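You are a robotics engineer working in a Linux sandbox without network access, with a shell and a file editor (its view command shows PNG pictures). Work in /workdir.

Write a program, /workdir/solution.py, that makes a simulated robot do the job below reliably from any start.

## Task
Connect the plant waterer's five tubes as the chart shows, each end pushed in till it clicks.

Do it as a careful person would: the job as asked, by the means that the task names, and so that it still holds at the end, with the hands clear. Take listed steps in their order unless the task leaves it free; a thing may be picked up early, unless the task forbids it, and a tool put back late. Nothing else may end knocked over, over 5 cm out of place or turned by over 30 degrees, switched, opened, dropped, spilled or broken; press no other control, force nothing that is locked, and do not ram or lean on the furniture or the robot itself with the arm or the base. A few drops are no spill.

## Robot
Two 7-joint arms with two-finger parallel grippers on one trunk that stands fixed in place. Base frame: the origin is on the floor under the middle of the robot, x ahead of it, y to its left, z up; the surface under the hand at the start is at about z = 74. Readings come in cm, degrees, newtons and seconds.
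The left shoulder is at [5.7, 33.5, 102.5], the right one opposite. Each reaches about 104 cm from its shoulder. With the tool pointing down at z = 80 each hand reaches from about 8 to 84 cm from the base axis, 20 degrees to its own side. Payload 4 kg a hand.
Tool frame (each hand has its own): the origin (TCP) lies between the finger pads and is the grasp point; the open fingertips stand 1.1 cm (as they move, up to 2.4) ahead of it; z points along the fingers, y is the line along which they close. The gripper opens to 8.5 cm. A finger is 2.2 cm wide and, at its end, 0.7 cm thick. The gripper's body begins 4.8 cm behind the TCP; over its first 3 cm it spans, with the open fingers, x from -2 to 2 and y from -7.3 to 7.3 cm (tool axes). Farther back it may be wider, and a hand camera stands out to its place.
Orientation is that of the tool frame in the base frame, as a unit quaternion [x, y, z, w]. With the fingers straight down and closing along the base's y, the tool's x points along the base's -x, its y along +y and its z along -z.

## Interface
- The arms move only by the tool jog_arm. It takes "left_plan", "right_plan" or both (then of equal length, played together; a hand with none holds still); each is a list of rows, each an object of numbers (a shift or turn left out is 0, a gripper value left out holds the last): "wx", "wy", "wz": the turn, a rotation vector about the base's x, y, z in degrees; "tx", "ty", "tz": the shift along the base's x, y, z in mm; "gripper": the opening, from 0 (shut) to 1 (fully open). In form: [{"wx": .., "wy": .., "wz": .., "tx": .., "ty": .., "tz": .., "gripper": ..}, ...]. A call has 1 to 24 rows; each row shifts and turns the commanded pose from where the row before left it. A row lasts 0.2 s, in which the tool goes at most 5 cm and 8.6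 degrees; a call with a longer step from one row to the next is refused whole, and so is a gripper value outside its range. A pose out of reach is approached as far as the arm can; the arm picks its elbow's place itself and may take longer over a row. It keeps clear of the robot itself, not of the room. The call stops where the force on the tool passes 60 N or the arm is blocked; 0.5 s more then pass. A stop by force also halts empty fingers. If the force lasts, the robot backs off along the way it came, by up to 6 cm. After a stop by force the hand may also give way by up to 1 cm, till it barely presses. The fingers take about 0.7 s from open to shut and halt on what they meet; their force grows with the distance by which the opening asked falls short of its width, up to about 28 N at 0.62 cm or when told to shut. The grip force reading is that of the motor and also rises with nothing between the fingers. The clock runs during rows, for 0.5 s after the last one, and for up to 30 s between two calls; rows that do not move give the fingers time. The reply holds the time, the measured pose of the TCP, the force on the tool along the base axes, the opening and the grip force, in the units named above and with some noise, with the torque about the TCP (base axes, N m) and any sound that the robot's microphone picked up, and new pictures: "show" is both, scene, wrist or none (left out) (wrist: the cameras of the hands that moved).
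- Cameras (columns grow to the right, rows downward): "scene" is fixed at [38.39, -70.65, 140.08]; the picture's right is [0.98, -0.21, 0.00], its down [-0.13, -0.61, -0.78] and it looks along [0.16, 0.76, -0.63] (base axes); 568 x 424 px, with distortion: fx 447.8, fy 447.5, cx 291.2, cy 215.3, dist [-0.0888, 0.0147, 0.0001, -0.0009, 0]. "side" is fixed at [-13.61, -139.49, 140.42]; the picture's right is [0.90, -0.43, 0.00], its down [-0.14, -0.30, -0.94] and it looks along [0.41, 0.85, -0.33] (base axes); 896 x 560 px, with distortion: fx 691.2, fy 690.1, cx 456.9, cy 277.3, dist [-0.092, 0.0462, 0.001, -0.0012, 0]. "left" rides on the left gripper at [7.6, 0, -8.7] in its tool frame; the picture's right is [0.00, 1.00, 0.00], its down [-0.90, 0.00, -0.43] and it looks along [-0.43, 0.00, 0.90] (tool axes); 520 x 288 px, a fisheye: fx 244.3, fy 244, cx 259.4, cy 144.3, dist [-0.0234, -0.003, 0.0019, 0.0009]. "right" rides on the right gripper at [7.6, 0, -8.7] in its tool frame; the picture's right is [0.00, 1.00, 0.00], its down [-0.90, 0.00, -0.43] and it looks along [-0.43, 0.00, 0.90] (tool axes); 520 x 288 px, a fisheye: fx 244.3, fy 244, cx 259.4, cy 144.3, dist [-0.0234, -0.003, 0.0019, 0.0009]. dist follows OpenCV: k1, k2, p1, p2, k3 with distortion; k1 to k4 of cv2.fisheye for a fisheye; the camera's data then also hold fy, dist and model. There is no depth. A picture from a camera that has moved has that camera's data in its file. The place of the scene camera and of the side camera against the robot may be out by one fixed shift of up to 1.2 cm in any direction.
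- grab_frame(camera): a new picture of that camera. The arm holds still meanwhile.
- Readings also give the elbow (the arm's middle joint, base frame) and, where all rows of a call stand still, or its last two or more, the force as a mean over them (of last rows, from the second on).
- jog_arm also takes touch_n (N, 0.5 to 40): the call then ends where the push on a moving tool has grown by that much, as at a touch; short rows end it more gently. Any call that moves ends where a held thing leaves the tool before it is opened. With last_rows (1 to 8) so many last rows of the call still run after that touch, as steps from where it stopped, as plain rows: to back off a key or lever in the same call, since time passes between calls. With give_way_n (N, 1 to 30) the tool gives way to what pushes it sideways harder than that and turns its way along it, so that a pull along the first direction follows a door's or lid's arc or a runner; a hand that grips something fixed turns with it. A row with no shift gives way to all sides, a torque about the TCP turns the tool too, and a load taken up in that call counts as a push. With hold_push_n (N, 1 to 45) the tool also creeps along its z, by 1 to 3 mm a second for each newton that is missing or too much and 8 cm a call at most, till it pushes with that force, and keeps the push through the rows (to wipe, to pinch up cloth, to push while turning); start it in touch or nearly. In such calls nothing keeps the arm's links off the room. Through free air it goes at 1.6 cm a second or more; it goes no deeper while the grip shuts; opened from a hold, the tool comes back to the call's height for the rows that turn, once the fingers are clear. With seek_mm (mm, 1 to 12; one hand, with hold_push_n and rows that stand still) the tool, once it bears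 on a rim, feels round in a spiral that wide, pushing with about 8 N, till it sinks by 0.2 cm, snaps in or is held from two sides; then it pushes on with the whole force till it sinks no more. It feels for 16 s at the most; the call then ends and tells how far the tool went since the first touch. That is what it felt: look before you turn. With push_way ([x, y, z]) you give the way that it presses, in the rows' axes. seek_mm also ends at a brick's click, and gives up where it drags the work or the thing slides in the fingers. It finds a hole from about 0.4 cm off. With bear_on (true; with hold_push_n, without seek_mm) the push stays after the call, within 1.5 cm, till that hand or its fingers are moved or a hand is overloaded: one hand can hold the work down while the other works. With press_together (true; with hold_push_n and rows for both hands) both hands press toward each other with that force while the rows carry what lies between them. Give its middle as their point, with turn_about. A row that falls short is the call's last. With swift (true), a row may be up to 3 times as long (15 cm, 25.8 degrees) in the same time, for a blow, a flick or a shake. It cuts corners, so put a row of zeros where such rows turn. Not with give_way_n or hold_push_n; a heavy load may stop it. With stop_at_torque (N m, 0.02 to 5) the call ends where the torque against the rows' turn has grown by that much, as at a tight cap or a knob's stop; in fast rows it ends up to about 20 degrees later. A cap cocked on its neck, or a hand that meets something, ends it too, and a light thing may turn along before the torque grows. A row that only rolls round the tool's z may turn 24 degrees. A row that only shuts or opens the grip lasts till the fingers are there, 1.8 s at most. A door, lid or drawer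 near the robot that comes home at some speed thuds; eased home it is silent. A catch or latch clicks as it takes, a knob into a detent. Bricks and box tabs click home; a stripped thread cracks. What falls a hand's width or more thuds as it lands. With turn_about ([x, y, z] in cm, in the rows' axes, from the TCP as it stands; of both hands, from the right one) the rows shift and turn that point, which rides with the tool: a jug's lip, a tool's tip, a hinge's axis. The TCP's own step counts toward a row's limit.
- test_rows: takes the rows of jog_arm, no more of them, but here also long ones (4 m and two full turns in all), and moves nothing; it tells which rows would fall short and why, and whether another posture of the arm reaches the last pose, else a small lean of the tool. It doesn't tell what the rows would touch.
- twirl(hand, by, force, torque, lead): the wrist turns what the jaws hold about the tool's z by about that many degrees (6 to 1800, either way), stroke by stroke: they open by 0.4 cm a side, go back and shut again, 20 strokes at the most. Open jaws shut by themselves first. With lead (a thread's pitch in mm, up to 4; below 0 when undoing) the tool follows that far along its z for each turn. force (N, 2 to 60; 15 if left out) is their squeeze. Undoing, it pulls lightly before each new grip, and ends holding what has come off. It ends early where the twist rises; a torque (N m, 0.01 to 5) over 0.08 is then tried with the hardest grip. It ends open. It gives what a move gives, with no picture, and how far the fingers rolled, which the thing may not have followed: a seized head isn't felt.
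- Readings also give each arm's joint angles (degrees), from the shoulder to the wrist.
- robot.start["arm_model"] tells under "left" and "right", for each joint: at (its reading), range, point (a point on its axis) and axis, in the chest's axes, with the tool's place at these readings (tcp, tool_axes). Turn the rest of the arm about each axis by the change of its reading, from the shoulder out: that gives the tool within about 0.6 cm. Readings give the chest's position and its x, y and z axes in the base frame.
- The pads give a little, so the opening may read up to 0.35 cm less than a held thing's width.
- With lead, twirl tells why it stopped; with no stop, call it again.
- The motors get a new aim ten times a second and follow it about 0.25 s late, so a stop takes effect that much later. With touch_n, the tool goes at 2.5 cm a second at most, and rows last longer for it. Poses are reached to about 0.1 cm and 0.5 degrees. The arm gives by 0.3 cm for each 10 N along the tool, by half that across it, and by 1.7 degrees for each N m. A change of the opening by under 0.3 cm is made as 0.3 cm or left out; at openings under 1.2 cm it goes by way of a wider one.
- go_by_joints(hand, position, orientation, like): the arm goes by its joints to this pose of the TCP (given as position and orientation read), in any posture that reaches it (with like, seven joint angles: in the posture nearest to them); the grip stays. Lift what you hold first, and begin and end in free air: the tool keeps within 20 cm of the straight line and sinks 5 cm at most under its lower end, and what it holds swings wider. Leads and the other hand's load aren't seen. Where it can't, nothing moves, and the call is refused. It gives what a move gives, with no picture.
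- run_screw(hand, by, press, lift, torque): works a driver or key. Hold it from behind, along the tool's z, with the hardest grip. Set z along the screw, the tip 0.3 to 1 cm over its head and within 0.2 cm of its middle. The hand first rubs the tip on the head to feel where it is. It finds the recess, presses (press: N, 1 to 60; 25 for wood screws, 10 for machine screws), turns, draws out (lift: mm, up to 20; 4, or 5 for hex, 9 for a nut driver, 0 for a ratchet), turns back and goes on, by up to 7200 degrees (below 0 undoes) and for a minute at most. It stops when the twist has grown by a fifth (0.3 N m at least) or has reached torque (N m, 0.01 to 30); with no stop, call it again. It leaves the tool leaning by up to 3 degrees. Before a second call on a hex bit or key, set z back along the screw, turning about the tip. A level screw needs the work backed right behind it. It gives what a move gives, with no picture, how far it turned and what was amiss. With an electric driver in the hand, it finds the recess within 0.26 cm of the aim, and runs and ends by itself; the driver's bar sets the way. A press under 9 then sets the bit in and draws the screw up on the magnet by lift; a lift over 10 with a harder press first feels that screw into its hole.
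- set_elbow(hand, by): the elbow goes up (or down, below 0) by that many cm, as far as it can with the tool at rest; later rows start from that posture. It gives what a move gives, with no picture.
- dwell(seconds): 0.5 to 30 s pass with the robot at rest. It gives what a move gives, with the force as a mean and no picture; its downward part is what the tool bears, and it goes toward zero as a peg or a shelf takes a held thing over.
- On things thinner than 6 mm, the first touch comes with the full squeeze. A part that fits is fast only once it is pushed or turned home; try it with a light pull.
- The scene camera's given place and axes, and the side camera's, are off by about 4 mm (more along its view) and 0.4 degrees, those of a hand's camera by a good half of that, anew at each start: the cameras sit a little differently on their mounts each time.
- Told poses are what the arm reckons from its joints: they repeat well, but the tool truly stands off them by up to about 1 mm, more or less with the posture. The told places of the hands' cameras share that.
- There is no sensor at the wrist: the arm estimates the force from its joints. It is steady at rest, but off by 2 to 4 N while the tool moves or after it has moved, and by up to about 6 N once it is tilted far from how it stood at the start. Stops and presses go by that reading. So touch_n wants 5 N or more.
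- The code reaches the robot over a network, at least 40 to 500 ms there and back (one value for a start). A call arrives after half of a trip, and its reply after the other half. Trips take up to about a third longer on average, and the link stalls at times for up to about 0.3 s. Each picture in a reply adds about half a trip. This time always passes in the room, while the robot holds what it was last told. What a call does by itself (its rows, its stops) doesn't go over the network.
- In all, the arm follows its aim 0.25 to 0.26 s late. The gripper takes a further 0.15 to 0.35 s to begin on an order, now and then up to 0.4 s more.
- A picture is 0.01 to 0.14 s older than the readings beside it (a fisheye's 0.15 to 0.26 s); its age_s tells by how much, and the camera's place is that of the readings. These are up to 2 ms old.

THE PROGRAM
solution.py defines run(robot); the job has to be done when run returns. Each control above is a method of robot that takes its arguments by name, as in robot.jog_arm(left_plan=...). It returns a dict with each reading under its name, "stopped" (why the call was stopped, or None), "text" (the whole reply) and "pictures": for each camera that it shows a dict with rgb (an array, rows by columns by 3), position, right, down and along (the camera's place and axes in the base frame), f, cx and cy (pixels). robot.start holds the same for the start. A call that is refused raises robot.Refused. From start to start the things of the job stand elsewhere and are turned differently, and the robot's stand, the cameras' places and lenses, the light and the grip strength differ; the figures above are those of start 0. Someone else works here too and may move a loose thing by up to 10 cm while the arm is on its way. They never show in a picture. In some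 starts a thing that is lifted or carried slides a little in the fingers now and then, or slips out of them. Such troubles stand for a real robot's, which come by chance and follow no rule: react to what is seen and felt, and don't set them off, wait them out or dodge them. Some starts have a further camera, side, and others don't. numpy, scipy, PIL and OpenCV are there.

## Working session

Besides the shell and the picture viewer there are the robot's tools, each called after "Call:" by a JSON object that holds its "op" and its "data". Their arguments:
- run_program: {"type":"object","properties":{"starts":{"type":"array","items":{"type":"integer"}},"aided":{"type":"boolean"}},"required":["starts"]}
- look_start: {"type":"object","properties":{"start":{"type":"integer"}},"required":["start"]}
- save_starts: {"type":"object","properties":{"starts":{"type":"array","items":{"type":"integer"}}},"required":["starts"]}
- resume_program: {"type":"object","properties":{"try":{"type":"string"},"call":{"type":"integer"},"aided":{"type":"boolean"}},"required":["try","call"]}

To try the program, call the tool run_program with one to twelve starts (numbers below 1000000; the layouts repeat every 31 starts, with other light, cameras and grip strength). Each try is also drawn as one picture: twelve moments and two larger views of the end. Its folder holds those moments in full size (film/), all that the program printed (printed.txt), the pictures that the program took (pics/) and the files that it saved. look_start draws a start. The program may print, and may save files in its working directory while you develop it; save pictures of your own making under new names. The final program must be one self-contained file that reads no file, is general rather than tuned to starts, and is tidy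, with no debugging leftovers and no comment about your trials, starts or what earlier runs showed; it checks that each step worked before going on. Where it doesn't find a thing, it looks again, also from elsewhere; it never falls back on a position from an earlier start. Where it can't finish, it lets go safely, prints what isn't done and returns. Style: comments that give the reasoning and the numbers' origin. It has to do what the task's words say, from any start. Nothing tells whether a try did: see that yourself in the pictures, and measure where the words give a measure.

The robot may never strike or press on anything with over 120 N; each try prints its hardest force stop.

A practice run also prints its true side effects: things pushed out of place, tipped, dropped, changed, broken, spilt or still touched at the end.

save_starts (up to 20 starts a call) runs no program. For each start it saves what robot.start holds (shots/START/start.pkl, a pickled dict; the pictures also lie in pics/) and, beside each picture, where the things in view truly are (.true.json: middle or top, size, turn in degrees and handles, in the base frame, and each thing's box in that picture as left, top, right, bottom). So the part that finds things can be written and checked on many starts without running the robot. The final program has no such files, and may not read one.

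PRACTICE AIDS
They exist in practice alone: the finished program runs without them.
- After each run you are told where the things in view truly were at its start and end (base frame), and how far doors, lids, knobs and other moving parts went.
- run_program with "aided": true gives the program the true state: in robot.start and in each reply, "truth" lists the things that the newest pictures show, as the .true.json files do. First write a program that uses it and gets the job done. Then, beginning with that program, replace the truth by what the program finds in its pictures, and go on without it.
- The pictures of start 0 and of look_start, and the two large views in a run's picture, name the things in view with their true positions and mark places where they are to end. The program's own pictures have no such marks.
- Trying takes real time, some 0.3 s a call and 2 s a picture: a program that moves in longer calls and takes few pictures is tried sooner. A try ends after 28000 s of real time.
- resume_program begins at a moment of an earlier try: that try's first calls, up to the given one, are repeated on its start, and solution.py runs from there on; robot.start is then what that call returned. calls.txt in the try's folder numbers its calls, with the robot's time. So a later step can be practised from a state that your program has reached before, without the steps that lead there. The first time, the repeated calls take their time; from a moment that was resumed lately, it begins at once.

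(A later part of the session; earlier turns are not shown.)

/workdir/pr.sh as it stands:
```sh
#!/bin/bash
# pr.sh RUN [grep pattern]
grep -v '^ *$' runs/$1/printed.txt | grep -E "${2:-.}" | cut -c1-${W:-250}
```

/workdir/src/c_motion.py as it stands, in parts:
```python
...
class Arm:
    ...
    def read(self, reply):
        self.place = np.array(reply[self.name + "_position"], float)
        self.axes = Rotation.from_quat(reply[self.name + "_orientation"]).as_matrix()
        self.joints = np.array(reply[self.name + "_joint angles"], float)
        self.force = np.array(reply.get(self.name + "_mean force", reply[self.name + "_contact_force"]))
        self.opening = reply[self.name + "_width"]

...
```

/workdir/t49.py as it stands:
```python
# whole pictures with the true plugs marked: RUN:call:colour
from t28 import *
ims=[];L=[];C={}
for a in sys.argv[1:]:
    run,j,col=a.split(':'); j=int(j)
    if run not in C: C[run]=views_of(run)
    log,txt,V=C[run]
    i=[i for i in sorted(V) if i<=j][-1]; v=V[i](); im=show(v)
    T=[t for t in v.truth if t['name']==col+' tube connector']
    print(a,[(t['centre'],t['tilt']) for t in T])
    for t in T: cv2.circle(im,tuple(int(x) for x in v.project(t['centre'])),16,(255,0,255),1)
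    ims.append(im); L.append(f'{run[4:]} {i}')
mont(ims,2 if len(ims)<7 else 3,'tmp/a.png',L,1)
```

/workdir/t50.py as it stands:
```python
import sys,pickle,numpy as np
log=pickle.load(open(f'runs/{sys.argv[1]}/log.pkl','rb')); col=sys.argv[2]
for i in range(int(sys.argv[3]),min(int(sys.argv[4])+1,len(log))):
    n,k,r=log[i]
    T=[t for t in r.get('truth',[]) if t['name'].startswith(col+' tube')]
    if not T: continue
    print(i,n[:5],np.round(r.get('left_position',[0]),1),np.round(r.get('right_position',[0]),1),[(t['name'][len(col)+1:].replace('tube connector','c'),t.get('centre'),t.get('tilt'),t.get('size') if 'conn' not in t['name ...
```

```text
truly, at the start (base frame, cm): blue tube middle [32.2, 31.5, 74.2]; blue tube connector middle [40.4, 36.5, 74.7], turned -72.0 degrees; blue tube connector middle [41.8, 32.3, 74.7], turned -72.0 degrees; black tube middle [35.0, 20.0, 74.4]; black tube connector middle [44.1, 22.9, 74.7], turned -87.0 degrees; black tube connector middle [44.6, 18.6, 74.7], turned -86.0 degrees; green tube middle [43.1, 23.6, 74.4]; green tube connector middle [52.6, 21.6, 74.7], turned -115.0 degrees; green tube connector middle [50.7, 17.6, 74.7], turned -115.0 degrees; red tube middle [41.3, -12.7, 74.4]; red tube connector middle [50.7, -10.3, 74.7], turned -89.0 degrees; red tube connector middle [50.8, -14.7, 74.7], turned -89.0 degrees; yellow tube middle [37.7, -19.5, 74.4]; yellow tube connector middle [47.3, -18.6, 74.7], turned -98.0 degrees; yellow tube connector middle [46.7, -22.9, 74.7], turned -97.0 degrees; dip tube middle [55.2, 45.5, 79.9], turned 90.0 degrees
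truly, at the end (base frame, cm): blue tube middle [59.1, -3.2, 87.7]; blue tube connector middle [62.0, -12.6, 83.1], turned 135.0 degrees; blue tube connector middle [52.3, -0.9, 80.7], turned 129.0 degrees; black tube middle [50.0, 13.5, 77.6]; black tube connector middle [51.2, 19.9, 74.7], turned -112.0 degrees; black tube connector middle [44.4, 21.9, 75.3], turned -173.0 degrees; green tube middle [59.6, -5.3, 87.4]; green tube connector middle [53.3, -4.5, 80.9], turned -36.0 degrees; green tube connector middle [62.3, -4.4, 83.0], turned -32.0 degrees; red tube middle [56.2, 4.8, 90.8]; red tube connector middle [62.6, 3.8, 82.9], turned -179.0 degrees; red tube connector middle [50.6, 6.5, 80.7], turned -136.0 degrees; yellow tube middle [56.0, 7.7, 90.6]; yellow tube connector middle [62.9, 12.0, 82.9], turned 178.0 degrees; yellow tube connector middle [51.4, 2.9, 80.7], turned -136.0 degrees; sealed water tank middle [62.9, 25.9, 79.6], turned -115.0 degrees
                                                                                                                                                                                                                                                                                                                                                                                                                                                                                                                                                                                                                                                                                                                                                                                                                                                                                                                                                                                                                                                                                                                                                                                                                                                                                                                                                                                                                                                                    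                                                                                                                                                                                                                                                                                                                                                                                                                                                                                                                                                                                                                                                                                                                                                                                                                                                                                                                                                                                                                                                                                                
real 3338 sim 1529.2 calls 736

start 26: the program ran to its end; ended at 1385 s after 528 calls; force stops 0; side effects: none; picture: runs/027_start26/film.png
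truly, at the start (base frame, cm): blue tube middle [36.9, 31.4, 74.4]; blue tube connector middle [46.5, 31.7, 74.7], turned -102.0 degrees; blue tube connector middle [45.7, 27.5, 74.7], turned -101.0 degrees; black tube middle [46.7, 25.3, 74.4]; black tube connector middle [56.7, 25.3, 74.7], turned -125.0 degrees; black tube connector middle [54.1, 21.7, 74.7], turned -125.0 degrees; green tube middle [43.7, 15.4, 74.4]; green tube connector middle [53.1, 17.6, 74.7], turned -90.0 degrees; green tube connector middle [53.1, 13.2, 74.7], turned -90.0 degrees; red tube middle [32.8, -14.2, 74.3]; red tube connector middle [41.1, -9.4, 74.7], turned -74.0 degrees; red tube connector middle [42.4, -13.6, 74.7], turned -74.0 degrees; yellow tube middle [46.7, -23.9, 74.4]; yellow tube connector middle [56.1, -26.2, 74.7], turned -117.0 degrees; yellow tube connector middle [54.1, -30.1, 74.7], turned -117.0 degrees; drip pump middle [50.8, -1.9, 76.8], turned -88.0 degrees
truly, at the end (base frame, cm): blue tube middle [57.9, -10.0, 90.5]; blue tube connector middle [63.0, -16.4, 82.9], turned 139.0 degrees; blue tube connector middle [52.2, -5.7, 80.7], turned 123.0 degrees; black tube middle [52.6, 22.9, 74.6]; black tube connector middle [44.9, 17.1, 74.7], turned 96.0 degrees; black tube connector middle [48.4, 16.2, 74.8], turned 133.0 degrees; green tube middle [56.5, -9.2, 90.9]; green tube connector middle [52.3, -9.5, 80.7], turned -30.0 degrees; green tube connector middle [62.6, -8.2, 82.9], turned -10.0 degrees; red tube middle [56.0, 1.4, 90.9]; red tube connector middle [62.1, 0.0, 82.9], turned -173.0 degrees; red tube connector middle [51.9, 1.9, 80.8], turned -145.0 degrees; yellow tube middle [56.8, 2.5, 90.7]; yellow tube connector middle [61.7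, 8.2, 82.9], turned -171.0 degrees; yellow tube connector middle [52.0, -1.9, 80.7], turned -144.0 degrees; dip tube middle [55.2, 40.5, 79.9], turned 90.0 degrees
                                                                                                                                                                                                                                                                                                                                                                                                                                                                                                                                                                                                                                                                                                                                                                                                                                                                                                                                                                                                                                                                                                                                                                                                                                                                                                                                                                                                                                                                                                                                                                                                                                                                                                                                                                                                                                                                                                                                                                                                                                                                                                                                                                                                                                                                                                                           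                                                                                                                                                                                                                                         
real 2664 sim 1384.9 calls 527
```

```bash
cd /workdir; for s in 0 2 6 17 23; do echo == $s; W=110 ./pr.sh 027_start$s 'MISHAP|INJECT|DONE|Not done|Trace|Error' | sed 's/ l \[.*//' | awk '{k=$0; sub(/^\[[^]]*\] /,"",k); if(k==p){n++}else{if(n)print "   x"n+1; n=0; print}; p=k} END{if(n)print "   x"n+1}' ; done
```

```text
== 0
[78 149s] INJECT late red left [62.61  0.52 89.76]
[81 156s] MISHAP the left hand has no hold of the plug
[112 256s] MISHAP the plug is no longer there
[132 325s] MISHAP no loose plug is in sight
[154 397s] MISHAP no plug lies there within reach
[173 462s] MISHAP no loose plug is in sight
[188 513s] MISHAP no plug lies there within reach
[207 576s] MISHAP no loose plug is in sight
[229 649s] MISHAP no plug lies there within reach
[248 715s] MISHAP no loose plug is in sight
   x2
[339 932s] DONE yellow
[412 1094s] DONE green
[478 1219s] INJECT near blue left [46.52 -1.32 87.99]
[481 1225s] MISHAP the left hand has no hold of the plug
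[524 1288s] DONE blue
[599 1442s] DONE black
Not done: the red tube is in the pump only.
== 2
[26 56s] INJECT low red right [ 48.08 -25.25  90.83]
[29 60s] MISHAP the right hand has no hold of the plug
[100 200s] DONE red
[175 382s] DONE yellow
[248 549s] DONE green
[321 695s] DONE blue
[395 853s] INJECT late black left [59.04 22.01 93.19]
[398 860s] MISHAP the left hand has no hold of the plug
   x2
[459 1028s] MISHAP no plug lies there within reach
   x2
[497 1155s] MISHAP no loose plug is in sight
[516 1223s] MISHAP no plug lies there within reach
   x4
[597 1484s] MISHAP no loose plug is in sight
Not done: the black tube is in the pump only.
== 6
[80 154s] DONE red
[145 274s] INJECT far yellow left [60.32  6.94 90.35]
[156 297s] DONE yellow
[229 462s] DONE green
[301 599s] INJECT late blue right [ 55.58 -25.31  89.71]
[304 606s] MISHAP the right hand has no hold of the plug
[324 655s] MISHAP no plug lies there within reach
   x3
[393 895s] MISHAP no loose plug is in sight
[408 945s] MISHAP no plug lies there within reach
   x3
[474 1174s] MISHAP no loose plug is in sight
[497 1260s] MISHAP no plug lies there within reach
[569 1411s] DONE black
Not done: the blue tube is in the pump only.
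== 17
[43 106s] INJECT taker red left [ 50.71  -3.03 104.92]
[81 170s] DONE red
[152 307s] INJECT late yellow left [50.39 15.33 89.73]
[155 314s] MISHAP the left hand has no hold of the plug
   x2
[228 517s] MISHAP no loose plug is in sight
   x2
[263 648s] MISHAP no plug lies there within reach
[280 706s] MISHAP no loose plug is in sight
   x2
[315 840s] MISHAP no plug lies there within reach
[333 903s] MISHAP no loose plug is in sight
   x2
[385 1063s] INJECT holder green left [ 40.81   0.31 121.31]
[388 1070s] MISHAP the left hand has no hold of the plug
[423 1130s] DONE green
[497 1275s] DONE blue
[571 1428s] DONE black
Not done: the yellow tube is in the pump only.
== 23
[79 165s] DONE red
[151 301s] DONE yellow
[224 463s] DONE blue
[292 602s] INJECT near black right [45.92 13.64 88.02]
[295 607s] MISHAP the right hand has no hold of the plug
[331 659s] MISHAP a port isn't where it should be
   x3
[439 884s] INJECT late green right [60.98 -7.77 89.73]
[442 891s] MISHAP the right hand has no hold of the plug
[463 936s] MISHAP no plug lies there within reach
[508 1058s] DONE green
[567 1194s] MISHAP the left hand has no hold of the plug
[601 1241s] MISHAP a port isn't where it should be
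   x3
[693 1432s] MISHAP the hanging plug isn't in sight
[725 1478s] MISHAP a port isn't where it should be
Not done: the black tube isn't connected.
```

```bash
cd /workdir; for s in 11 13 26 12 15 16 20; do echo == $s; W=110 ./pr.sh 027_start$s 'MISHAP|INJECT|DONE|Not done|Trace|Error' | sed 's/ l \[.*//' | awk '{k=$0; sub(/^\[[^]]*\] /,"",k); if(k==p){n++}else{if(n)print "   x"n+1; n=0; print}; p=k} END{if(n)print "   x"n+1}' ; done
```

```text
== 11
[29 78s] INJECT station red right [ 40.79  -0.31 121.3 ]
[37 92s] MISHAP the right hand has no hold of the plug
[108 256s] DONE yellow
[185 449s] DONE green
[262 643s] DONE blue
[333 831s] INJECT far black left [58.16 26.28 93.58]
[336 839s] MISHAP the left hand has no hold of the plug
[378 916s] DONE black
[399 979s] MISHAP the left hand met something
   x2
[509 1247s] MISHAP the right hand has no hold of the plug
[546 1317s] DONE red
== 13
[79 171s] DONE red
[100 217s] INJECT high yellow right [ 46.02 -21.01 119.04]
[104 233s] MISHAP the right hand has no hold of the plug
   x2
[161 395s] MISHAP the hanging plug isn't in sight
   x3
[226 544s] MISHAP the hanging plug isn't between the fingers
   x3
[336 774s] DONE yellow
[411 946s] DONE blue
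[484 1091s] DONE green
[521 1177s] MISHAP the hanging plug isn't between the fingers
[552 1236s] INJECT belief tank
[577 1278s] MISHAP the left hand has no hold of the plug
[608 1386s] MISHAP the plug is no longer there
[627 1445s] MISHAP the left hand met something
[652 1532s] MISHAP the plug is no longer there
[672 1591s] MISHAP the left hand met something
   x3
[729 1767s] MISHAP the plug is no longer there
   x2
Not done: the black tube is in the pump only.
== 26
[79 181s] DONE red
[97 222s] INJECT low yellow right [ 55.89 -26.08  90.75]
[100 229s] MISHAP the right hand has no hold of the plug
[171 388s] DONE yellow
[244 575s] DONE green
[298 708s] INJECT belief trough
[317 742s] DONE blue
[344 874s] INJECT high black left [ 46.    21.01 119.04]
[347 883s] MISHAP the left hand has no hold of the plug
[381 989s] MISHAP the hanging plug isn't in sight
   x6
[492 1288s] MISHAP the left hand fell short
[507 1323s] MISHAP the hanging plug isn't in sight
   x2
Not done: the black tube isn't connected.
== 12
[79 160s] DONE red
[132 271s] INJECT belief trough
[151 300s] DONE yellow
[224 471s] DONE green
[248 531s] INJECT station blue left [ 40.83   0.31 121.34]
[256 543s] MISHAP the left hand has no hold of the plug
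[329 703s] DONE black
[408 896s] DONE blue
== 15
[60 136s] INJECT belief pump
[79 168s] DONE red
[151 319s] DONE yellow
[173 392s] INJECT high green left [ 45.97  21.05 118.91]
[177 410s] MISHAP the left hand has no hold of the plug
[249 569s] DONE green
[322 722s] DONE blue
[378 854s] INJECT slide
[397 887s] DONE black
== 16
[79 150s] DONE red
[144 267s] INJECT near yellow right [36.09  1.72 87.91]
[147 272s] MISHAP the right hand has no hold of the plug
[184 326s] DONE yellow
[250 469s] INJECT far green right [ 47.46 -12.73  90.24]
[261 489s] DONE green
[342 638s] DONE blue
[362 688s] INJECT low black left [36.92 21.23 90.76]
[365 693s] MISHAP the left hand has no hold of the plug
[437 822s] DONE black
== 20
[61 129s] INJECT slide
[80 157s] DONE red
[152 292s] DONE yellow
[225 457s] DONE green
[298 598s] DONE blue
[323 663s] INJECT station black left [ 51.26  13.1  121.29]
[332 680s] MISHAP the left hand has no hold of the plug
[406 824s] DONE black
```

```bash
cd /workdir; W=210 ./pr.sh 027_start26 | sed -n '/INJECT high black/,$p' | grep -v "recheck\|jog_arm stopped" | head -42
```

```text
[344 874s] INJECT high black left [ 46.    21.01 119.04]
black tube: the left hand has no hold of the plug
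[347 883s] MISHAP the left hand has no hold of the plug l [ 51.28  13.17 121.23] F[ 1.2  0.1 -0.5] w0.0 q[-25  27 -58  60  -2  88  58] | r [ 41.97 -26.98 113.92] F[ 0.7 -0.1  2.3] w8.5 q[ -80   22 -117   98   3
[352 892s] found {'black': (array([43.06, 21.29]), 1.0, 0.0)}
[359 933s] grasps [(array([43., 21.]), 90, (0.0, 2.8), 0.0), (array([43., 21.]), 90, (0.0, 1.9), 0.4), (array([41., 26.]), 90, (1.2, 1.9), 0.6), (array([43., 21.]), 90, (1.2, 1.9), 0.6), (array([43., 21.]), 90,
[362 944s] near 0.0 2.8 [43.18 21.23 74.69] [43.17 21.25 74.69] [ 0.75 -0.66 -0.05] 0.96 true [43.3 21.1 74.7]
[364 950s] picked l [43.2  21.21 76.79] F[-0.21  0.29  0.35] w1.4 q[-20  56 -60 115  64  54 145] [ 0. -0.  2.] [-0.2  -0.01  2.09]
[375 978s] viewed l [ 51.33  12.98 121.35] F[ 1.5  0.2 -0.2] w1.4 q[-25  27 -58  60  -2  88  58] | r [ 41.51  -1.03 112.48] F[ 1.2 -0.5  4. ] w8.5 q[  5  17 -70  94  52  72  99] [-0.3   0.01  2.08]
[375 978s] fit 0.48
[375 978s] fit 0.42
[375 978s] fit 0.52
[375 978s] hanging [ 52.    4.  102.5]
[381 989s] viewed l [ 51.29  13.07 129.31] F[ 0.6 -0.6 -1.6] w1.4 q[-33  22 -64  56  -6  86  62] | r [ 41.52  -0.92 112.53] F[-0.2 -1.4  4.3] w8.5 q[  4  17 -71  94  52  72  99] [-0.27  0.02  2.08]
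[381 989s] fit 0.53
[381 989s] fit 0.45
[381 989s] fit 0.5
[381 989s] raised 8
black tube: the hanging plug isn't in sight
[381 989s] MISHAP the hanging plug isn't in sight l [ 51.29  13.07 129.31] F[ 0.6 -0.6 -1.6] w1.4 q[-33  22 -64  56  -6  86  62] | r [ 41.52  -0.92 112.53] F[-0.2 -1.4  4.3] w8.5 q[  4  17 -71  94  52  72  99]
[387 1000s] viewed l [ 51.2   13.14 121.32] F[ 0.5 -0.9 -0.2] w1.4 q[-25  27 -59  60  -2  88  58] | r [ 41.53  -1.   112.47] F[-0.9 -1.3  4.7] w8.5 q[  5  17 -71  94  51  72  99] [-0.23 -0.02  2.09]
[387 1000s] fit 0.53
[387 1000s] fit 0.56
[387 1000s] fit 0.5
[387 1000s] hanging [ 52.    4.  102.5]
[393 1010s] viewed l [ 51.18  13.11 129.31] F[ 1.5 -0.8 -0.5] w1.4 q[-32  21 -63  56  -7  86  62] | r [ 41.59  -0.88 112.52] F[-0.1 -0.1  2.7] w8.5 q[  5  17 -71  94  52  72  99] [-0.31  0.01  2.05]
[393 1010s] fit 0.5
[393 1010s] fit 0.5
[393 1010s] fit 0.42
[393 1010s] raised 8
black tube: the hanging plug isn't in sight
[393 1010s] MISHAP the hanging plug isn't in sight l [ 51.18  13.11 129.31] F[ 1.5 -0.8 -0.5] w1.4 q[-32  21 -63  56  -7  86  62] | r [ 41.59  -0.88 112.52] F[-0.1 -0.1  2.7] w8.5 q[  5  17 -71  94  52  72  99]
[399 1021s] viewed l [ 51.2   13.21 121.36] F[ 0.5  0.  -1. ] w1.36 q[-26  27 -60  60  -2  88  57] | r [ 41.56  -0.99 112.43] F[-1.9 -1.2  4.9] w8.5 q[  4  17 -71  94  51  72  99] [-0.22 -0.02  2.02]
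[399 1021s] fit 0.58
[399 1021s] fit 0.52
[399 1021s] fit 0.33
[399 1021s] hanging [ 52.    4.  102.5]
[405 1031s] viewed l [ 51.21  13.22 129.28] F[ 1.  -0.3 -0.6] w1.36 q[-33  22 -64  57  -7  86  62] | r [ 41.56  -0.9  112.51] F[-1.1 -1.3  4.4] w8.5 q[  5  17 -71  94  52  72  99] [-0.2   0.04  2.08]
[405 1031s] fit 0.56
[405 1031s] fit 0.58
[405 1031s] fit 0.36
[405 1031s] raised 8
black tube: the hanging plug isn't in sight
```

```bash
cd /workdir; W=210 ./pr.sh 027_start23 | sed -n '/INJECT near black/,$p' | grep -v "jog_arm stopped\|fit" | head -32; echo; W=210 ./pr.sh 027_start13 | sed -n '/INJECT belief tank/,$p' | grep -v "fit" | head -28
```

```text
[292 602s] INJECT near black right [45.92 13.64 88.02]
black tube: the right hand has no hold of the plug
[295 607s] MISHAP the right hand has no hold of the plug l [64.88 30.24 93.13] F[ 0.5  0.8 -0.6] w1.35 q[-36  56 -51  66   6  68 -94] | r [46.09  9.99 87.42] F[-1.9  0.6  1.6] w0.0 q[ 33  48 -47  98  83  62  66
[305 622s] viewed l [ 49.84   9.82 117.48] F[1.1 0.5 1. ] w1.35 q[  11   35  -49   42   30  113 -146] | r [ 40.95  -2.51 112.52] F[ 0.1  1.7 -1.2] w8.52 q[  0  13 -71  97  48  68 102] [0.26 0.05 2.3 ]
[305 622s] hanging [ 51.38   2.38 102.5 ] [48.46  6.19 91.07] [ 0.04  0.36 -0.93] 0.81 true [48.6  6.3 91. ]
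[311 631s] viewed l [ 49.77   9.79 127.48] F[ 2.3  1.7 -0.3] w1.35 q[  11   27  -48   36   29  111 -143] | r [ 41.03  -2.49 112.49] F[-0.3  2.4 -0.5] w8.52 q[  1  13 -71  97  48  69 102] [ 0.28 -0.01  2.31]
[311 631s] raised 10 [ 49.61   5.86 101.71] [ 0.09  0.35 -0.93] 0.98 true [ 49.7   6.  101.8]
[315 639s] close [ 49.7    5.87 101.68] [ 0.09  0.35 -0.93] 0.94 true [0.   0.13 0.02]
[319 645s] took r [ 48.57   5.18 103.3 ] F[-2.21  2.07  0.43] w1.35 q[ 11  24 -55 109  79  41  63] [0.27 0.   1.98] true [0.26 0.04 2.07]
   [320 649.5] MOVED sealed water tank [64.7 26.8 79.6] -> [62.9 25.9 79.6] hands [ 64.92  30.2  103.91] [ 46.17   9.99 106.88]
[321 650s] recheck 0.65 0.65 [-0.3  0.2  0. ] 0.0
[321 650s] recheck 0.57 0.58 [-2.1 -1.2  0. ] -9.0
[321 650s] over l [ 64.92  30.2  103.91] F[-0.9  1.9 -0.1] w1.35 q[ -36   53  -60   55   10   83 -102] | r [ 46.17   9.99 106.88] F[-1.2  1.2  0.9] w1.35 q[ 27  42 -60  61  50  89 110] [ 0.22 -0.02  2.28] [0.22
[331 659s] port [49.56 10.36 79.6 ] [49.56 10.36 79.54] 0.89
[331 659s] slide right -0.1 true 0.08
[331 659s] port [65.17 26.8  85.2 ] [63.78 26.36 85.18] 0.31
black tube: a port isn't where it should be
[331 659s] MISHAP a port isn't where it should be l [68.3  30.39 93.54] F[-0.5  1.  -1.7] w1.35 q[-34  62 -58  56  14  75 -99] | r [45.78 13.6  88.05] F[ 0.2 -0.9  0.6] w1.35 q[ 38  49 -45  92  80  63  69]
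[334 664s] recheck 0.66 0.66 [-0.3  0.2  0. ] 0.0
[334 664s] recheck 0.56 0.57 [-2.1 -1.2  0. ] -9.0
[334 664s] over l [ 64.81  30.16 103.9 ] F[-0.1  1.1  0. ] w1.35 q[ -36   53  -61   55   11   83 -103] | r [ 46.18   9.97 106.82] F[-1.3  1.6 -1.3] w1.35 q[ 26  42 -61  61  50  89 110] [ 0.3  -0.01  2.33] [0.21
[344 673s] port [49.56 10.36 79.6 ] [49.61 10.38 79.52] 0.85
[344 673s] slide right -0.12 true 0.05
[344 673s] port [65.17 26.8  85.2 ] [63.78 26.11 85.05] 0.29
black tube: a port isn't where it should be
[344 673s] MISHAP a port isn't where it should be l [68.33 30.49 93.64] F[-2.4 -0.2  0.4] w1.35 q[-34  62 -58  56  14  75 -99] | r [45.86 13.5  87.92] F[ 0.   0.9 -0.3] w1.35 q[ 37  49 -46  92  81  63  68]
[347 678s] recheck 0.66 0.66 [-0.3  0.2  0. ] 0.0
[347 678s] recheck 0.57 0.59 [-2.1 -1.2  0. ] -9.0
[347 678s] over l [ 64.85  30.26 103.89] F[-1.7  0.1 -1.4] w1.35 q[ -36   53  -60   55   10   83 -102] | r [ 46.32  10.03 106.9 ] F[-1.2  0.3 -0.3] w1.35 q[ 26  42 -61  60  50  89 110] [0.29 0.05 2.33] [0.25 0.
[357 688s] port [49.61 10.38 79.6 ] [49.61 10.39 79.52] 0.82
[357 688s] slide right -0.13 true 0.06
[357 688s] port [65.17 26.8  85.2 ] [63.97 26.24 85.25] 0.33

[552 1236s] INJECT belief tank
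   [553 1240.4] jog_arm stopped: None | ['stops so far: 1, the hardest at 60 N']
[554 1240s] recheck 0.65 0.65 [-0.3 -0.1  0. ] 0.0
[554 1240s] recheck 0.21 0.61 [ 4.2 -7.2  0. ] -2.0
[554 1240s] over l [ 47.95  33.24 103.91] F[-1.5 -1.   2.9] w1.39 q[-62  35 -63  90  -4  72 -90] | r [ 31.96  11.34 107.03] F[0.4 0.7 0.6] w1.39 q[ 35  34 -59  74  43  88  91] [-0.34 -0.01  2.92] [0.05 0.03 2.2
   [555 1242.9] jog_arm stopped: None | ['stops so far: 1, the hardest at 60 N']
   [556 1245.1] jog_arm stopped: None | ['stops so far: 1, the hardest at 60 N']
   [559 1247.8] jog_arm stopped: None | ['stops so far: 1, the hardest at 60 N']
   [562 1250.7] jog_arm stopped: None | ['stops so far: 1, the hardest at 60 N']
[564 1251s] port [35.55 11.58 79.6 ] [35.56 11.43 79.54] 0.77
[564 1251s] slide right -0.19 true 0.0
[564 1251s] port [52.5 22.6 85.2] [52.83 22.83 84.97] 0.93
[564 1251s] slide left -0.07 true 0.4
   [565 1253.5] jog_arm stopped: None | ['stops so far: 1, the hardest at 60 N']
   [566 1255.5] jog_arm stopped: None | ['stops so far: 1, the hardest at 60 N']
   [567 1257.2] jog_arm stopped: None | ['stops so far: 1, the hardest at 60 N']
[567 1257s] hover l [52.75 23.68 89.49] F[-2.5 -1.6  2.4] w1.39 q[-43  47 -54 100   2  45 -95] | r [34.63 11.41 83.97] F[-0.5  0.9  1.2] w1.39 q[ 50  48 -42 104  79  65  48] [-0.31 -0.03  2.87] [0.08 0.04 2.34]
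   [568 1261.0] jog_arm stopped: stopped in row 16 (right hand): the force on the tool changed by as much as was asked; the commanded pose now lies on the row's line, as far along as the tool got | ['heard: sna
[568 1261s] pushed right [-0.16  0.04 -1.19] [-1.6  4.5  1.1] 1.39 9 [-0.1   0.03  2.15]
   [569 1263.0] jog_arm stopped: None | ['stops so far: 1, the hardest at 60 N']
   [570 1265.2] jog_arm stopped: stopped in row 7 (left hand): the force on the tool changed by as much as was asked; the commanded pose now lies on the row's line, as far along as the tool got | ['stops so far
[570 1265s] pushed left [ 0.04 -0.17  0.26] [-2.7 -0.9  2.5] 1.39 9 [-0.31 -0.01  2.74]
[570 1265s] shift 0.27 0
   [571 1266.2] jog_arm stopped: None | ['stops so far: 1, the hardest at 60 N']
   [572 1268.6] jog_arm stopped: stopped in row 9 (left hand): the force on the tool changed by as much as was asked; the commanded pose now lies on the row's line, as far along as the tool got | ['stops so far
[572 1269s] pushed left [-0.04  0.19 -0.09] [-0.7 -3.2  5.4] 1.39 9 [-0.37  0.05  2.59]
[572 1269s] shift -0.27 0
   [573 1269.8] jog_arm stopped: None | ['stops so far: 1, the hardest at 60 N']
```

```bash
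cd /workdir; W=230 ./pr.sh 027_start13 | sed -n '/DONE green/,/INJECT belief tank/p' | grep -v "fit\|stopped: None" | head -30; W=200 ./pr.sh 027_start13 | grep "stopped: stopped" | grep -v "as was asked" | head -3; python3 t49.py 027_start26:375:black 027_start26:381:black 027_start13:521:black 027_start13:548:black
```

```text
[484 1091s] DONE green
[492 1105s] recheck 0.55 0.55 [0.  0.2 0. ] 0.0
[492 1105s] found {'black': (array([39.88, 28.94]), 1.0, 0.0)}
[498 1124s] grasps [(array([40., 29.]), 90, (0.0, 2.8), 0.2), (array([40., 29.]), 90, (0.0, 1.9), 0.5), (array([40., 29.]), 90, (-1.2, 1.9), 0.7), (array([40., 29.]), 90, (1.2, 1.9), 0.8), (array([42., 25.]), 55, (0.0, 2.8), 0.8)]
[501 1134s] near 0.0 2.8 [40.12 28.86 74.69] [40.14 28.89 74.7 ] [ 0.91  0.41 -0.02] 1.0 true [40.4 29.  74.7]
[503 1140s] picked l [40.12 28.83 76.7 ] F[-3.31 -1.66  0.86] w1.39 q[-22  42 -41 126  58  32  92] [0. 0. 2.] [-0.33 -0.1   2.01]
[514 1163s] viewed l [ 51.21  13.09 121.31] F[-1.4  0.8  0.2] w1.39 q[-24  26 -56  60  -4  88  59] | r [ 41.59  -0.93 112.55] F[-0.9  0.9  0.6] w8.52 q[  4  17 -72  94  52  72  99] [-0.27 -0.02  2.05]
[514 1163s] hanging [ 52.    4.  102.5] [ 54.03   4.11 103.86] [-0.1   0.42 -0.9 ] 0.98 true [ 54.1   4.2 104. ]
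[518 1173s] close [ 54.14   4.16 103.89] [-0.04  0.43 -0.9 ] 0.95 true [ 0.26  0.04 -0.09]
black tube: the hanging plug isn't between the fingers
[521 1177s] MISHAP the hanging plug isn't between the fingers l [ 51.21  13.11 121.3 ] F[-0.8 -1.3  1. ] w1.39 q[-24  26 -56  60  -4  88  59] | r [ 53.29   3.17 105.67] F[-1.4  1.4  0.5] w4.05 q[ -6  27 -62 101  59  34  91]
[527 1186s] viewed l [ 51.21  13.09 121.31] F[-1.9  0.4  1.6] w1.39 q[-24  26 -56  60  -4  89  59] | r [ 41.55  -0.99 112.41] F[0.1 0.9 0.7] w8.48 q[  7  15 -66  95  49  70 100] [-0.34 -0.03  2.  ]
[527 1186s] hanging [ 52.    4.  102.5] [ 55.1    4.89 102.06] [ 0.02  0.46 -0.89] 0.98 true [ 55.1   5.  102.2]
[531 1196s] close [ 55.08   4.96 102.1 ] [-0.    0.46 -0.89] 0.94 true [0.02 0.04 0.1 ]
[535 1202s] took r [ 54.08   4.05 103.79] F[-0.8   0.49  0.74] w1.39 q[  3  25 -49 104  65  25  82] [ 0.28 -0.    2.11] true [ 0.03 -0.02  2.35]
[536 1205s] swap l [ 46.7    5.11 107.49] F[0.1 0.8 1.4] w1.39 q[-21  25 -57  89  -4  59  56] | r [ 39.65  -5.79 117.41] F[-0.8  1.   1. ] w1.39 q[  5  30 -66  58  26 108 114] [ 0.11 -0.03  2.32]
[544 1224s] viewed l [ 42.73   4.26 112.49] F[-0.2 -0.2  1.4] w8.52 q[ -30   20  -65   90  -12   62 -118] | r [ 39.64  -5.78 117.4 ] F[0.6 1.2 0.8] w1.39 q[  5  30 -66  58  26 108 114] [ 0.1  -0.04  2.31]
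[544 1224s] hanging [ 47.15  -6.4  102.5 ] [ 44.8   -0.9  104.34] [-0.3  -0.11 -0.95] 0.95 true [ 44.8  -0.9 104.4]
[548 1230s] close [ 44.73  -0.94 104.27] [-0.3  -0.11 -0.95] 0.92 true [0.07 0.04 0.13]
[552 1236s] took l [ 45.26   0.23 105.96] F[-1.01 -0.83 -0.34] w1.39 q[ -18   37  -58   85  -13   62 -124] [ 0.26 -0.    2.03] true [-0.38 -0.15  2.95]
[552 1236s] INJECT belief tank
   [122 283.4] jog_arm stopped: stopped in row 5 (right hand): the force on the tool passed its limit at 60 N (the readings are from after the stop); the commanded pose is now the measured one | ['sto
027_start26:375:black [([51.4, 12.2, 119.4], 61), ([51.5, 8.6, 118.3], 46)]
027_start26:381:black [([51.7, 12.1, 127.5], 56), ([51.7, 8.5, 127.1], 41)]
027_start13:521:black [([51.3, 12.4, 119.4], 59), ([56.9, 9.3, 99.3], 30)]
027_start13:548:black [([44.8, -0.9, 104.4], 18), ([39.4, -5.8, 115.1], 40)]
```

View /workdir/tmp/a.png

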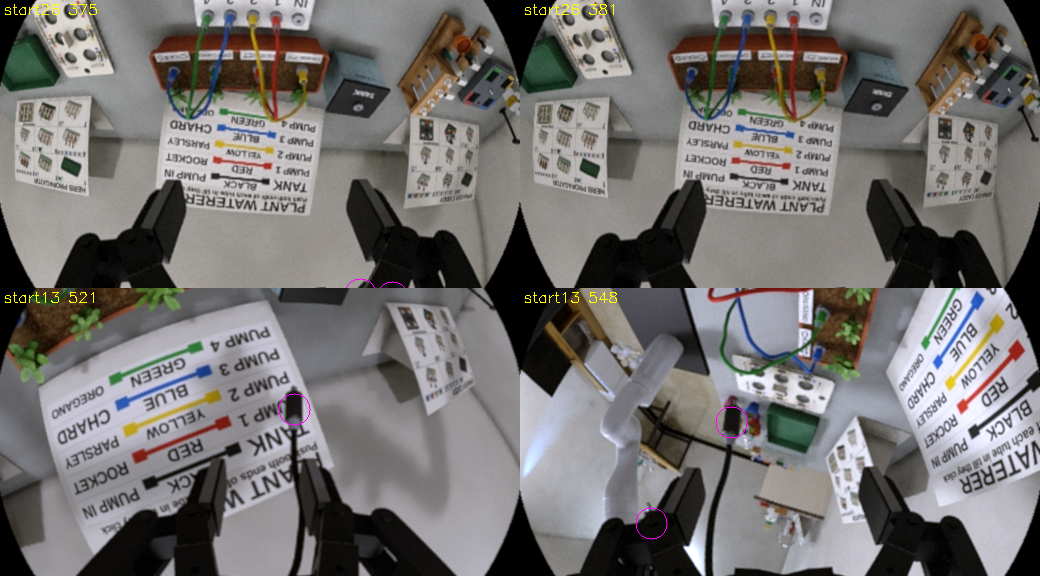

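```bash
cd /workdir; python3 t50.py 027_start13 black 512 524 | cut -c1-220;  python3 t50.py 027_start13 black 546 553 | cut -c1-220; python3 t49.py 027_start13:514:black 027_start13:516:black 027_start13:518:black 027_start13:531:black 027_start13:534:black 027_start13:551:black
```

```text
512 grab_ [0] [0] [('tube', [51.8, 1.9, 116.5], None, None), ('c', [51.3, 12.4, 119.4], 59, ''), ('c', [54.1, 4.2, 104.0], 25, '')]
513 jog_a [ 51.2  13.1 121.3] [ 41.6  -0.9 112.6] [('tube', [51.8, 1.9, 116.5], None, None), ('c', [51.3, 12.3, 119.4], 59, ''), ('c', [54.1, 4.2, 104.0], 25, '')]
514 grab_ [0] [0] [('tube', [51.8, 1.9, 116.5], None, None), ('c', [51.3, 12.3, 119.4], 59, ''), ('c', [54.1, 4.2, 104.0], 25, '')]
515 jog_a [ 51.2  13.1 121.3] [ 50.3  -2.9 108.9] [('tube', [51.8, 1.9, 116.5], None, None), ('c', [51.3, 12.4, 119.4], 59, ''), ('c', [54.1, 4.2, 104.0], 25, '')]
516 grab_ [0] [0] [('tube', [51.8, 1.9, 116.5], None, None), ('c', [51.3, 12.4, 119.4], 59, ''), ('c', [54.1, 4.2, 104.0], 25, '')]
517 jog_a [ 51.2  13.1 121.3] [ 49.8   3.9 112.2] [('tube', [51.9, 1.9, 116.4], None, None), ('c', [51.3, 12.4, 119.4], 59, ''), ('c', [54.4, 4.2, 103.8], 25, '')]
518 grab_ [0] [0] [('tube', [51.9, 1.9, 116.4], None, None), ('c', [51.3, 12.4, 119.4], 59, ''), ('c', [54.4, 4.2, 103.8], 25, '')]
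519 jog_a [ 51.2  13.1 121.3] [ 50.5   1.3 109.3] [('tube', [52.4, 2.2, 115.5], None, None), ('c', [51.3, 12.3, 119.4], 59, ''), ('c', [54.9, 5.0, 102.7], 26, '')]
520 jog_a [ 51.2  13.1 121.3] [ 53.3   3.2 105.7] [('tube', [54.4, 4.5, 112.7], None, None), ('c', [51.3, 12.4, 119.4], 59, ''), ('c', [56.8, 9.2, 99.3], 30, '')]
521 grab_ [0] [0] [('tube', [54.4, 4.5, 112.7], None, None), ('c', [51.3, 12.4, 119.4], 59, ''), ('c', [56.9, 9.3, 99.3], 30, '')]
522 jog_a [ 51.2  13.1 121.3] [ 50.    0.8 110.1] [('tube', [52.4, 2.4, 115.1], None, None), ('c', [51.3, 12.4, 119.4], 59, ''), ('c', [55.4, 5.5, 102.3], 29, '')]
523 jog_a [ 51.2  13.1 121.3] [ 40.9   7.  112.5] [('tube', [52.2, 2.3, 115.1], None, None), ('c', [51.3, 12.4, 119.4], 59, ''), ('c', [55.1, 5.0, 102.2], 28, '')]
524 dwell [ 51.2  13.1 121.3] [ 40.9   7.  112.4] [('tube', [52.2, 2.3, 115.1], None, None), ('c', [51.3, 12.3, 119.4], 59, ''), ('c', [55.1, 5.0, 102.2], 28, '')]
546 grab_ [0] [0] [('tube', [46.7, -0.4, 116.2], None, None), ('c', [44.8, -0.9, 104.4], 18, ''), ('c', [39.4, -5.8, 115.1], 40, '')]
547 jog_a [ 50.3   4.8 109.5] [ 39.6  -5.8 117.4] [('tube', [46.7, -0.4, 116.2], None, None), ('c', [44.8, -0.9, 104.4], 18, ''), ('c', [39.4, -5.8, 115.1], 40, '')]
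548 grab_ [0] [0] [('tube', [46.7, -0.4, 116.2], None, None), ('c', [44.8, -0.9, 104.4], 18, ''), ('c', [39.4, -5.8, 115.1], 40, '')]
549 jog_a [ 46.2   3.5 109.5] [ 39.6  -5.8 117.4] [('tube', [46.7, -0.4, 116.2], None, None), ('c', [44.8, -0.9, 104.4], 18, ''), ('c', [39.4, -5.8, 115.1], 40, '')]
550 jog_a [ 45.2   0.2 105.9] [ 39.6  -5.8 117.4] [('tube', [47.4, -1.4, 115.6], None, None), ('c', [44.7, -1.7, 103.9], 21, ''), ('c', [39.4, -5.8, 115.1], 40, '')]
551 grab_ [0] [0] [('tube', [47.4, -1.4, 115.7], None, None), ('c', [44.8, -1.9, 103.9], 20, ''), ('c', [39.4, -5.8, 115.1], 40, '')]
552 jog_a [ 45.3   0.2 106. ] [ 39.6  -5.8 117.4] [('tube', [47.4, -1.4, 115.7], None, None), ('c', [44.6, -2.0, 104.1], 22, ''), ('c', [39.4, -5.8, 115.1], 40, '')]
553 jog_a [ 48.   33.2 103.9] [ 32.   11.3 107. ] [('tube', [41.2, 21.7, 109.6], None, None), ('c', [48.1, 31.3, 101.7], 4, ''), ('c', [32.5, 11.4, 104.7], 22, '')]
027_start13:514:black [([51.3, 12.3, 119.4], 59), ([54.1, 4.2, 104.0], 25)]
027_start13:516:black [([51.3, 12.4, 119.4], 59), ([54.1, 4.2, 104.0], 25)]
027_start13:518:black [([51.3, 12.4, 119.4], 59), ([54.4, 4.2, 103.8], 25)]
027_start13:531:black [([51.3, 12.4, 119.4], 59), ([55.1, 5.0, 102.2], 28)]
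027_start13:534:black [([51.3, 12.4, 119.4], 59), ([55.3, 5.1, 102.1], 27)]
027_start13:551:black [([44.8, -1.9, 103.9], 20), ([39.4, -5.8, 115.1], 40)]
```

View /workdir/tmp/a.png

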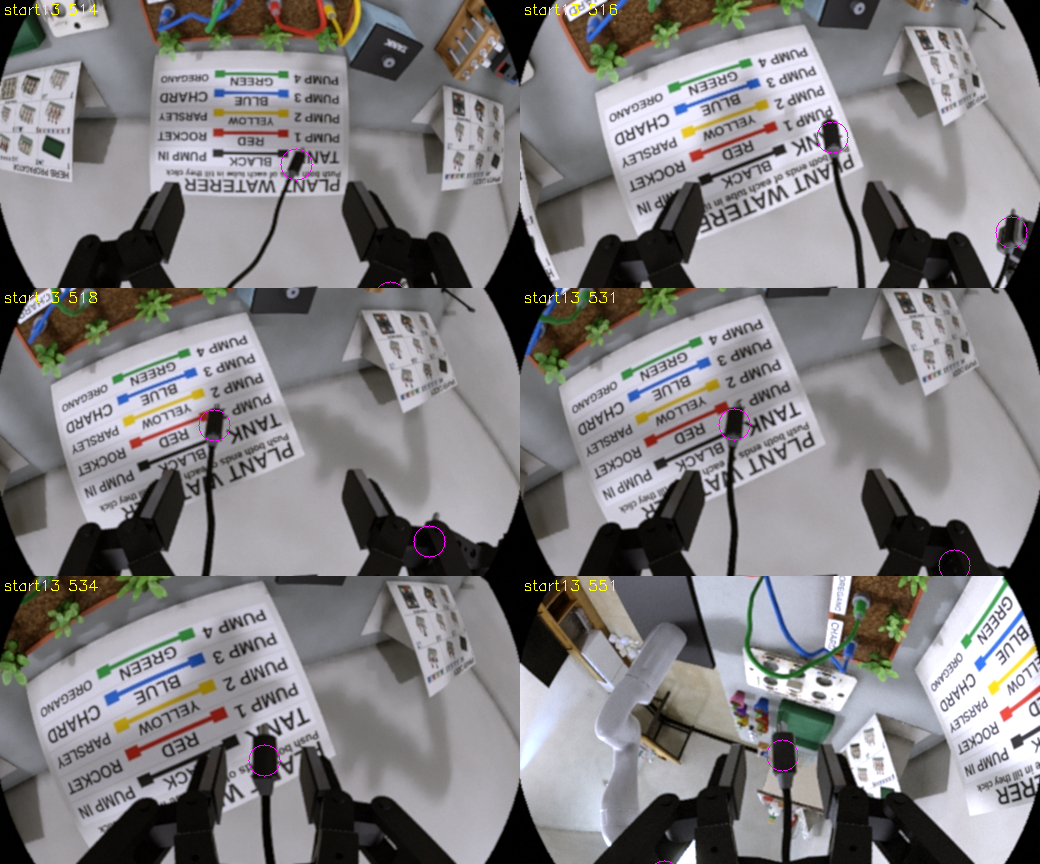

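```bash
cd /workdir; cat > t58.py <<'E'
import re,glob,sys,numpy as np
np.set_printoptions(precision=2,suppress=True,linewidth=200)
def vecs(s): return [np.array([float(x) for x in m.split()]) for m in re.findall(r'\[([-\d\. e+na]+)\]',s)]
rows=[]
for run in sorted(sum((glob.glob(f'runs/{r}_*') for r in sys.argv[1:]),[])):
    hang=None;close=None;pend=[];n=0
    for l in open(run+'/printed.txt'):
        if '] picked' in l: n=0
        if '] hanging' in l or '] raised' in l: hang=vecs(l.split('s]',1)[1])
        if '] close' in l: close=vecs(l.split('s]',1)[1])
        if 'between the fingers' in l and 'MISHAP' in l: print(run,l[:14],'PUSHED AWAY',hang[0],close[0],close[1])
        if '] took' in l:
            v=vecs(l.split('s]',1)[1]); n+=1
            pend.append((run[5:],l.split()[0][1:],n,l.split()[3],v[-1]-v[-2],close[0]-hang[0] if len(hang[0])==3 and hang[0][2]==102.5 else np.zeros(3),close[1]))
        if '] DONE' in l:
            rows+= [(l.split()[-1],)+p for p in pend]; pend=[]
E=np.array([r[5] for r in rows]); ok=~np.isnan(E[:,0])
print(ok.sum(),'mean',E[ok].mean(0),'sd',E[ok].std(0))
for r in rows:
    if np.linalg.norm(r[5])>0.33: print(*r)
E
python3 t58.py 023 024 025 027
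```

```text
runs/024_start112 [496 1004s] MI PUSHED AWAY [ 51.38   2.38 102.5 ] [48.29  3.23 96.36] [ 0.59  0.5  -0.64]
runs/024_start112 [510 1030s] MI PUSHED AWAY [ 51.38   2.38 102.5 ] [48.31  3.21 96.35] [ 0.58  0.49 -0.64]
runs/027_start13 [226 544s] MIS PUSHED AWAY [ 50.    0.  102.5] [ 51.93  -5.47 109.96] [-0.07 -0.39 -0.92]
runs/027_start13 [239 565s] MIS PUSHED AWAY [ 50.    0.  102.5] [ 51.42  -5.43 108.65] [-0.09 -0.33 -0.94]
runs/027_start13 [252 588s] MIS PUSHED AWAY [ 50.    0.  102.5] [ 51.18  -5.45 108.03] [-0.1  -0.33 -0.94]
runs/027_start13 [521 1177s] MI PUSHED AWAY [ 52.    4.  102.5] [ 54.14   4.16 103.89] [-0.04  0.43 -0.9 ]
247 mean [-0.   -0.    0.05] sd [0.1  0.05 0.1 ]
black 024_start103 358 1 r [-0.22  0.01 -0.39] [-4.16 -1.02 -1.08] [-0.13  0.26 -0.96]
yellow 024_start112 136 2 r [-0.02  0.01  0.33] [-5.67  0.49  1.4 ] [-0.02  0.28 -0.96]
green 024_start112 270 1 r [-0.12 -0.    0.31] [-0.47 -4.25 -0.75] [-0.34 -0.07 -0.94]
blue 024_start96 480 1 r [-0.19  0.01  0.28] [ 2.98 -1.68 -2.36] [-0.43  0.79 -0.44]
black 025_start100 524 4 r [-0.51 -0.1  -0.41] [-4.05  0.04 -2.85] [ 0.05  0.33 -0.94]
red 027_start11 467 1 r [-0.84  0.    0.59] [0. 0. 0.] [ 0.24  0.15 -0.96]
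```

```bash
cd /workdir; cat > t59.py <<'E'
# mainline takes: how the tube's middle lies against the plug's axis, in the taker's frame
import pickle,glob,sys,numpy as np
from scipy.spatial.transform import Rotation as R
np.set_printoptions(precision=2,suppress=True,linewidth=200)
for run in sorted(sum((glob.glob(f'runs/{r}*') for r in sys.argv[1:]),[])):
    L=open(run+'/printed.txt').read().split('\n'); log=pickle.load(open(run+'/log.pkl','rb'))
    pend=[];out=[]
    for l in L:
        if '] picked' in l: n=0
        if '] took' in l: n+=1; pend.append((int(l.split()[0][1:]),'left' if l.split()[3]=='l' else 'right',n))
        if '] DONE' in l:
            col=l.split()[-1]
            for i,a,n in pend:
                r=log[i-2][2]; P=np.array(r[a+'_position']); A=R.from_quat(r[a+'_orientation']).as_matrix()
                T=[t for t in r.get('truth',[]) if t['name']==col+' tube']
                C=lambda j:min((np.array(t['centre']) for t in log[j][2]['truth'] if t['name']==col+' tube connector'),key=lambda c:np.linalg.norm(c-P))
                if T: out.append(f"{col[:3]}{n} {(np.array(T[0]['centre'])-P)@A} mv {np.linalg.norm(C(i-1)-C(i-6)):.1f}")
            pend=[]
    print(run[5:]); print('   '+'\n   '.join(' | '.join(out[k:k+4]) for k in range(0,len(out),4)))
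    del log
E
python3 t59.py 027_start13 027_start12 027_start15 027_start20 024_start103
```

```text
024_start103
   red1 [-6.08 -2.08 -9.81] mv 0.0 | red2 [-8.2   1.48 -7.01] mv 0.0 | yel1 [-9.06 -1.82 -7.71] mv 0.0 | yel2 [-8.45  1.93 -7.42] mv 0.0
   gre1 [-6.03  1.9  -9.92] mv 0.0 | gre2 [-8.23 -1.47 -6.72] mv 0.0 | blu1 [-5.91  1.78 -9.81] mv 0.0 | blu2 [-8.06 -1.35 -6.64] mv 0.0
   bla1 [-9.2   1.95 -8.44] mv 0.0 | bla2 [-8.76 -1.7  -7.49] mv 0.0 | bla3 [-10.14   3.42  -7.27] mv 0.0
027_start12
   red1 [-5.94 -1.87 -9.7 ] mv 0.0 | red2 [-7.92  1.42 -6.9 ] mv 0.0 | yel1 [-9.   -1.84 -7.67] mv 0.0 | yel2 [-8.32  1.95 -7.45] mv 0.0
   gre1 [-5.85  1.89 -9.88] mv 0.0 | gre2 [-8.09 -1.6  -6.59] mv 0.0 | bla1 [-5.68  1.8  -9.84] mv 0.0 | bla2 [-8.47 -1.5  -6.3 ] mv 0.0
   blu1 [-5.62 -1.67 -9.76] mv 0.0 | blu2 [-7.74  2.97 -5.7 ] mv 0.0
027_start13
   red1 [-9.11 -1.81 -7.85] mv 0.0 | red2 [-8.4   1.98 -7.29] mv 0.0 | yel1 [-5.02  0.06 -9.51] mv 0.2 | yel2 [-7.13  0.65 -5.98] mv 0.0
   blu1 [-8.99  1.8  -7.26] mv 0.0 | blu2 [-8.2  -1.92 -7.46] mv 0.0 | gre1 [ -6.21   2.04 -10.22] mv 0.0 | gre2 [-7.84 -1.94 -7.37] mv 0.0
027_start15
   red1 [-5.88 -1.84 -9.83] mv 0.0 | red2 [-8.12  1.38 -6.88] mv 0.0 | yel1 [-5.93 -1.82 -9.9 ] mv 0.0 | yel2 [-8.27  1.47 -6.94] mv 0.0
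   gre1 [-5.72  1.65 -9.96] mv 0.0 | gre2 [-8.31 -1.48 -6.67] mv 0.0 | blu1 [-8.99  1.72 -7.3 ] mv 0.0 | blu2 [-8.48 -1.48 -7.23] mv 0.0
   bla1 [-8.78  1.86 -7.64] mv 0.0 | bla2 [-8.43 -1.68 -7.35] mv 0.0
027_start20
   red1 [-6.01 -1.98 -9.69] mv 0.0 | red2 [-7.99  1.5  -7.01] mv 0.0 | yel1 [-9.02 -1.81 -7.68] mv 0.0 | yel2 [-8.56  1.88 -7.38] mv 0.0
   gre1 [-6.99 -1.27 -8.76] mv 0.0 | gre2 [-8.96 -1.41 -4.01] mv 0.0 | blu1 [-8.99  1.9  -7.4 ] mv 0.0 | blu2 [-8.37 -1.59 -7.24] mv 0.0
   bla1 [-8.29  2.16 -8.09] mv 0.0 | bla2 [-7.93 -2.08 -7.56] mv 0.0
```

```bash
cd /workdir; for s in 0 2 6 17; do echo == $s; W=170 ./pr.sh 027_start$s | sed -n '/INJECT late/,$p' | grep -v "stopped:\|fit\|recheck\|found {}\| tube: " | sed 's/ l \[.*F.*//; s/array//g' | sed -n 2,11p; done
```

```text
== 0
[81 156s] MISHAP the left hand has no hold of the plug
[108 236s] grasps [(([55.,  4.]), 35.0, (-3.6, 1.9), 4.6), (([55.,  4.]), 35.0, (0.0, 2.8), 4.8), (([55.,  4.]), 35.0, (0.0, 2.8), 4.8), (([55.,  4.])
[112 256s] MISHAP the plug is no longer there
[132 325s] MISHAP no loose plug is in sight
[154 397s] grasps []
[154 397s] MISHAP no plug lies there within reach
[173 462s] MISHAP no loose plug is in sight
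[182 499s] found {'red': (([51.32, -0.25]), 0.75, 0.0)}
[188 513s] grasps []
[188 513s] MISHAP no plug lies there within reach
== 2
[398 860s] MISHAP the left hand has no hold of the plug
[406 885s] found {'black': (([42.81,  8.91]), 1.0, 0.0)}
[412 905s] grasps [(([43.,  9.]), 45, (0.0, 2.8), 0.2), (([43.,  9.]), 35, (0.0, 2.8), 0.4), (([43.,  9.]), 45, (0.0, 1.9), 0.5), (([43.,  9.]), 35, (
[416 925s] near 0.0 2.8 [42.8   9.   74.72] [42.9   8.97 74.73] [-0.46 -0.68 -0.56] 0.73 true [42.9  8.9 75.2]
[418 931s] picked
[420 933s] over
[427 947s] port [59.36 18.61 85.2 ] [59.37 18.57 85.11] 0.94
[427 947s] slide left -0.93 true -1.54
[430 952s] hover
[431 956s] pushed left [ 0.    0.53 -0.84] [-1.1  0.2  2.6] 1.36 9 [-1.63 -0.03  1.32]
== 6
[304 606s] MISHAP the right hand has no hold of the plug
[318 642s] found {'blue': (([46.2 , -8.76]), 0.75, 0.0)}
[324 655s] grasps []
[324 655s] MISHAP no plug lies there within reach
[349 740s] grasps []
[349 740s] MISHAP no plug lies there within reach
[369 814s] found {'blue': (([ 53.95, -13.87]), 0.78, 0.0)}
[375 827s] grasps []
[375 827s] MISHAP no plug lies there within reach
[393 895s] MISHAP no loose plug is in sight
== 17
[155 314s] MISHAP the left hand has no hold of the plug
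[180 385s] grasps [(([50.,  3.]), 35.0, (0.0, 1.9), 4.1), (([50.,  3.]), 35.0, (0.0, 1.9), 4.9), (([50.,  3.]), 35.0, (0.0, 2.8), 4.9), (([50.,  3.]),
[184 402s] near 0.0 1.9 [49.54  3.26 82.2 ] [49.64  3.2  82.11] [ 0.38 -0.43 -0.82] 0.73 true [49.6  3.2 82.3]
[186 407s] picked
[188 409s] over
[197 432s] port [51.69 12.05 81.8 ] [51.73 11.95 81.54] 0.94
[197 432s] slide left 0.22 true 0.34
[200 437s] hover
[201 440s] pushed left [ 0.1  -0.43 -0.08] [0.4 4.9 1. ] 1.37 3 [ 0.29 -0.01  2.23]
[201 440s] shift 0.27 0
```

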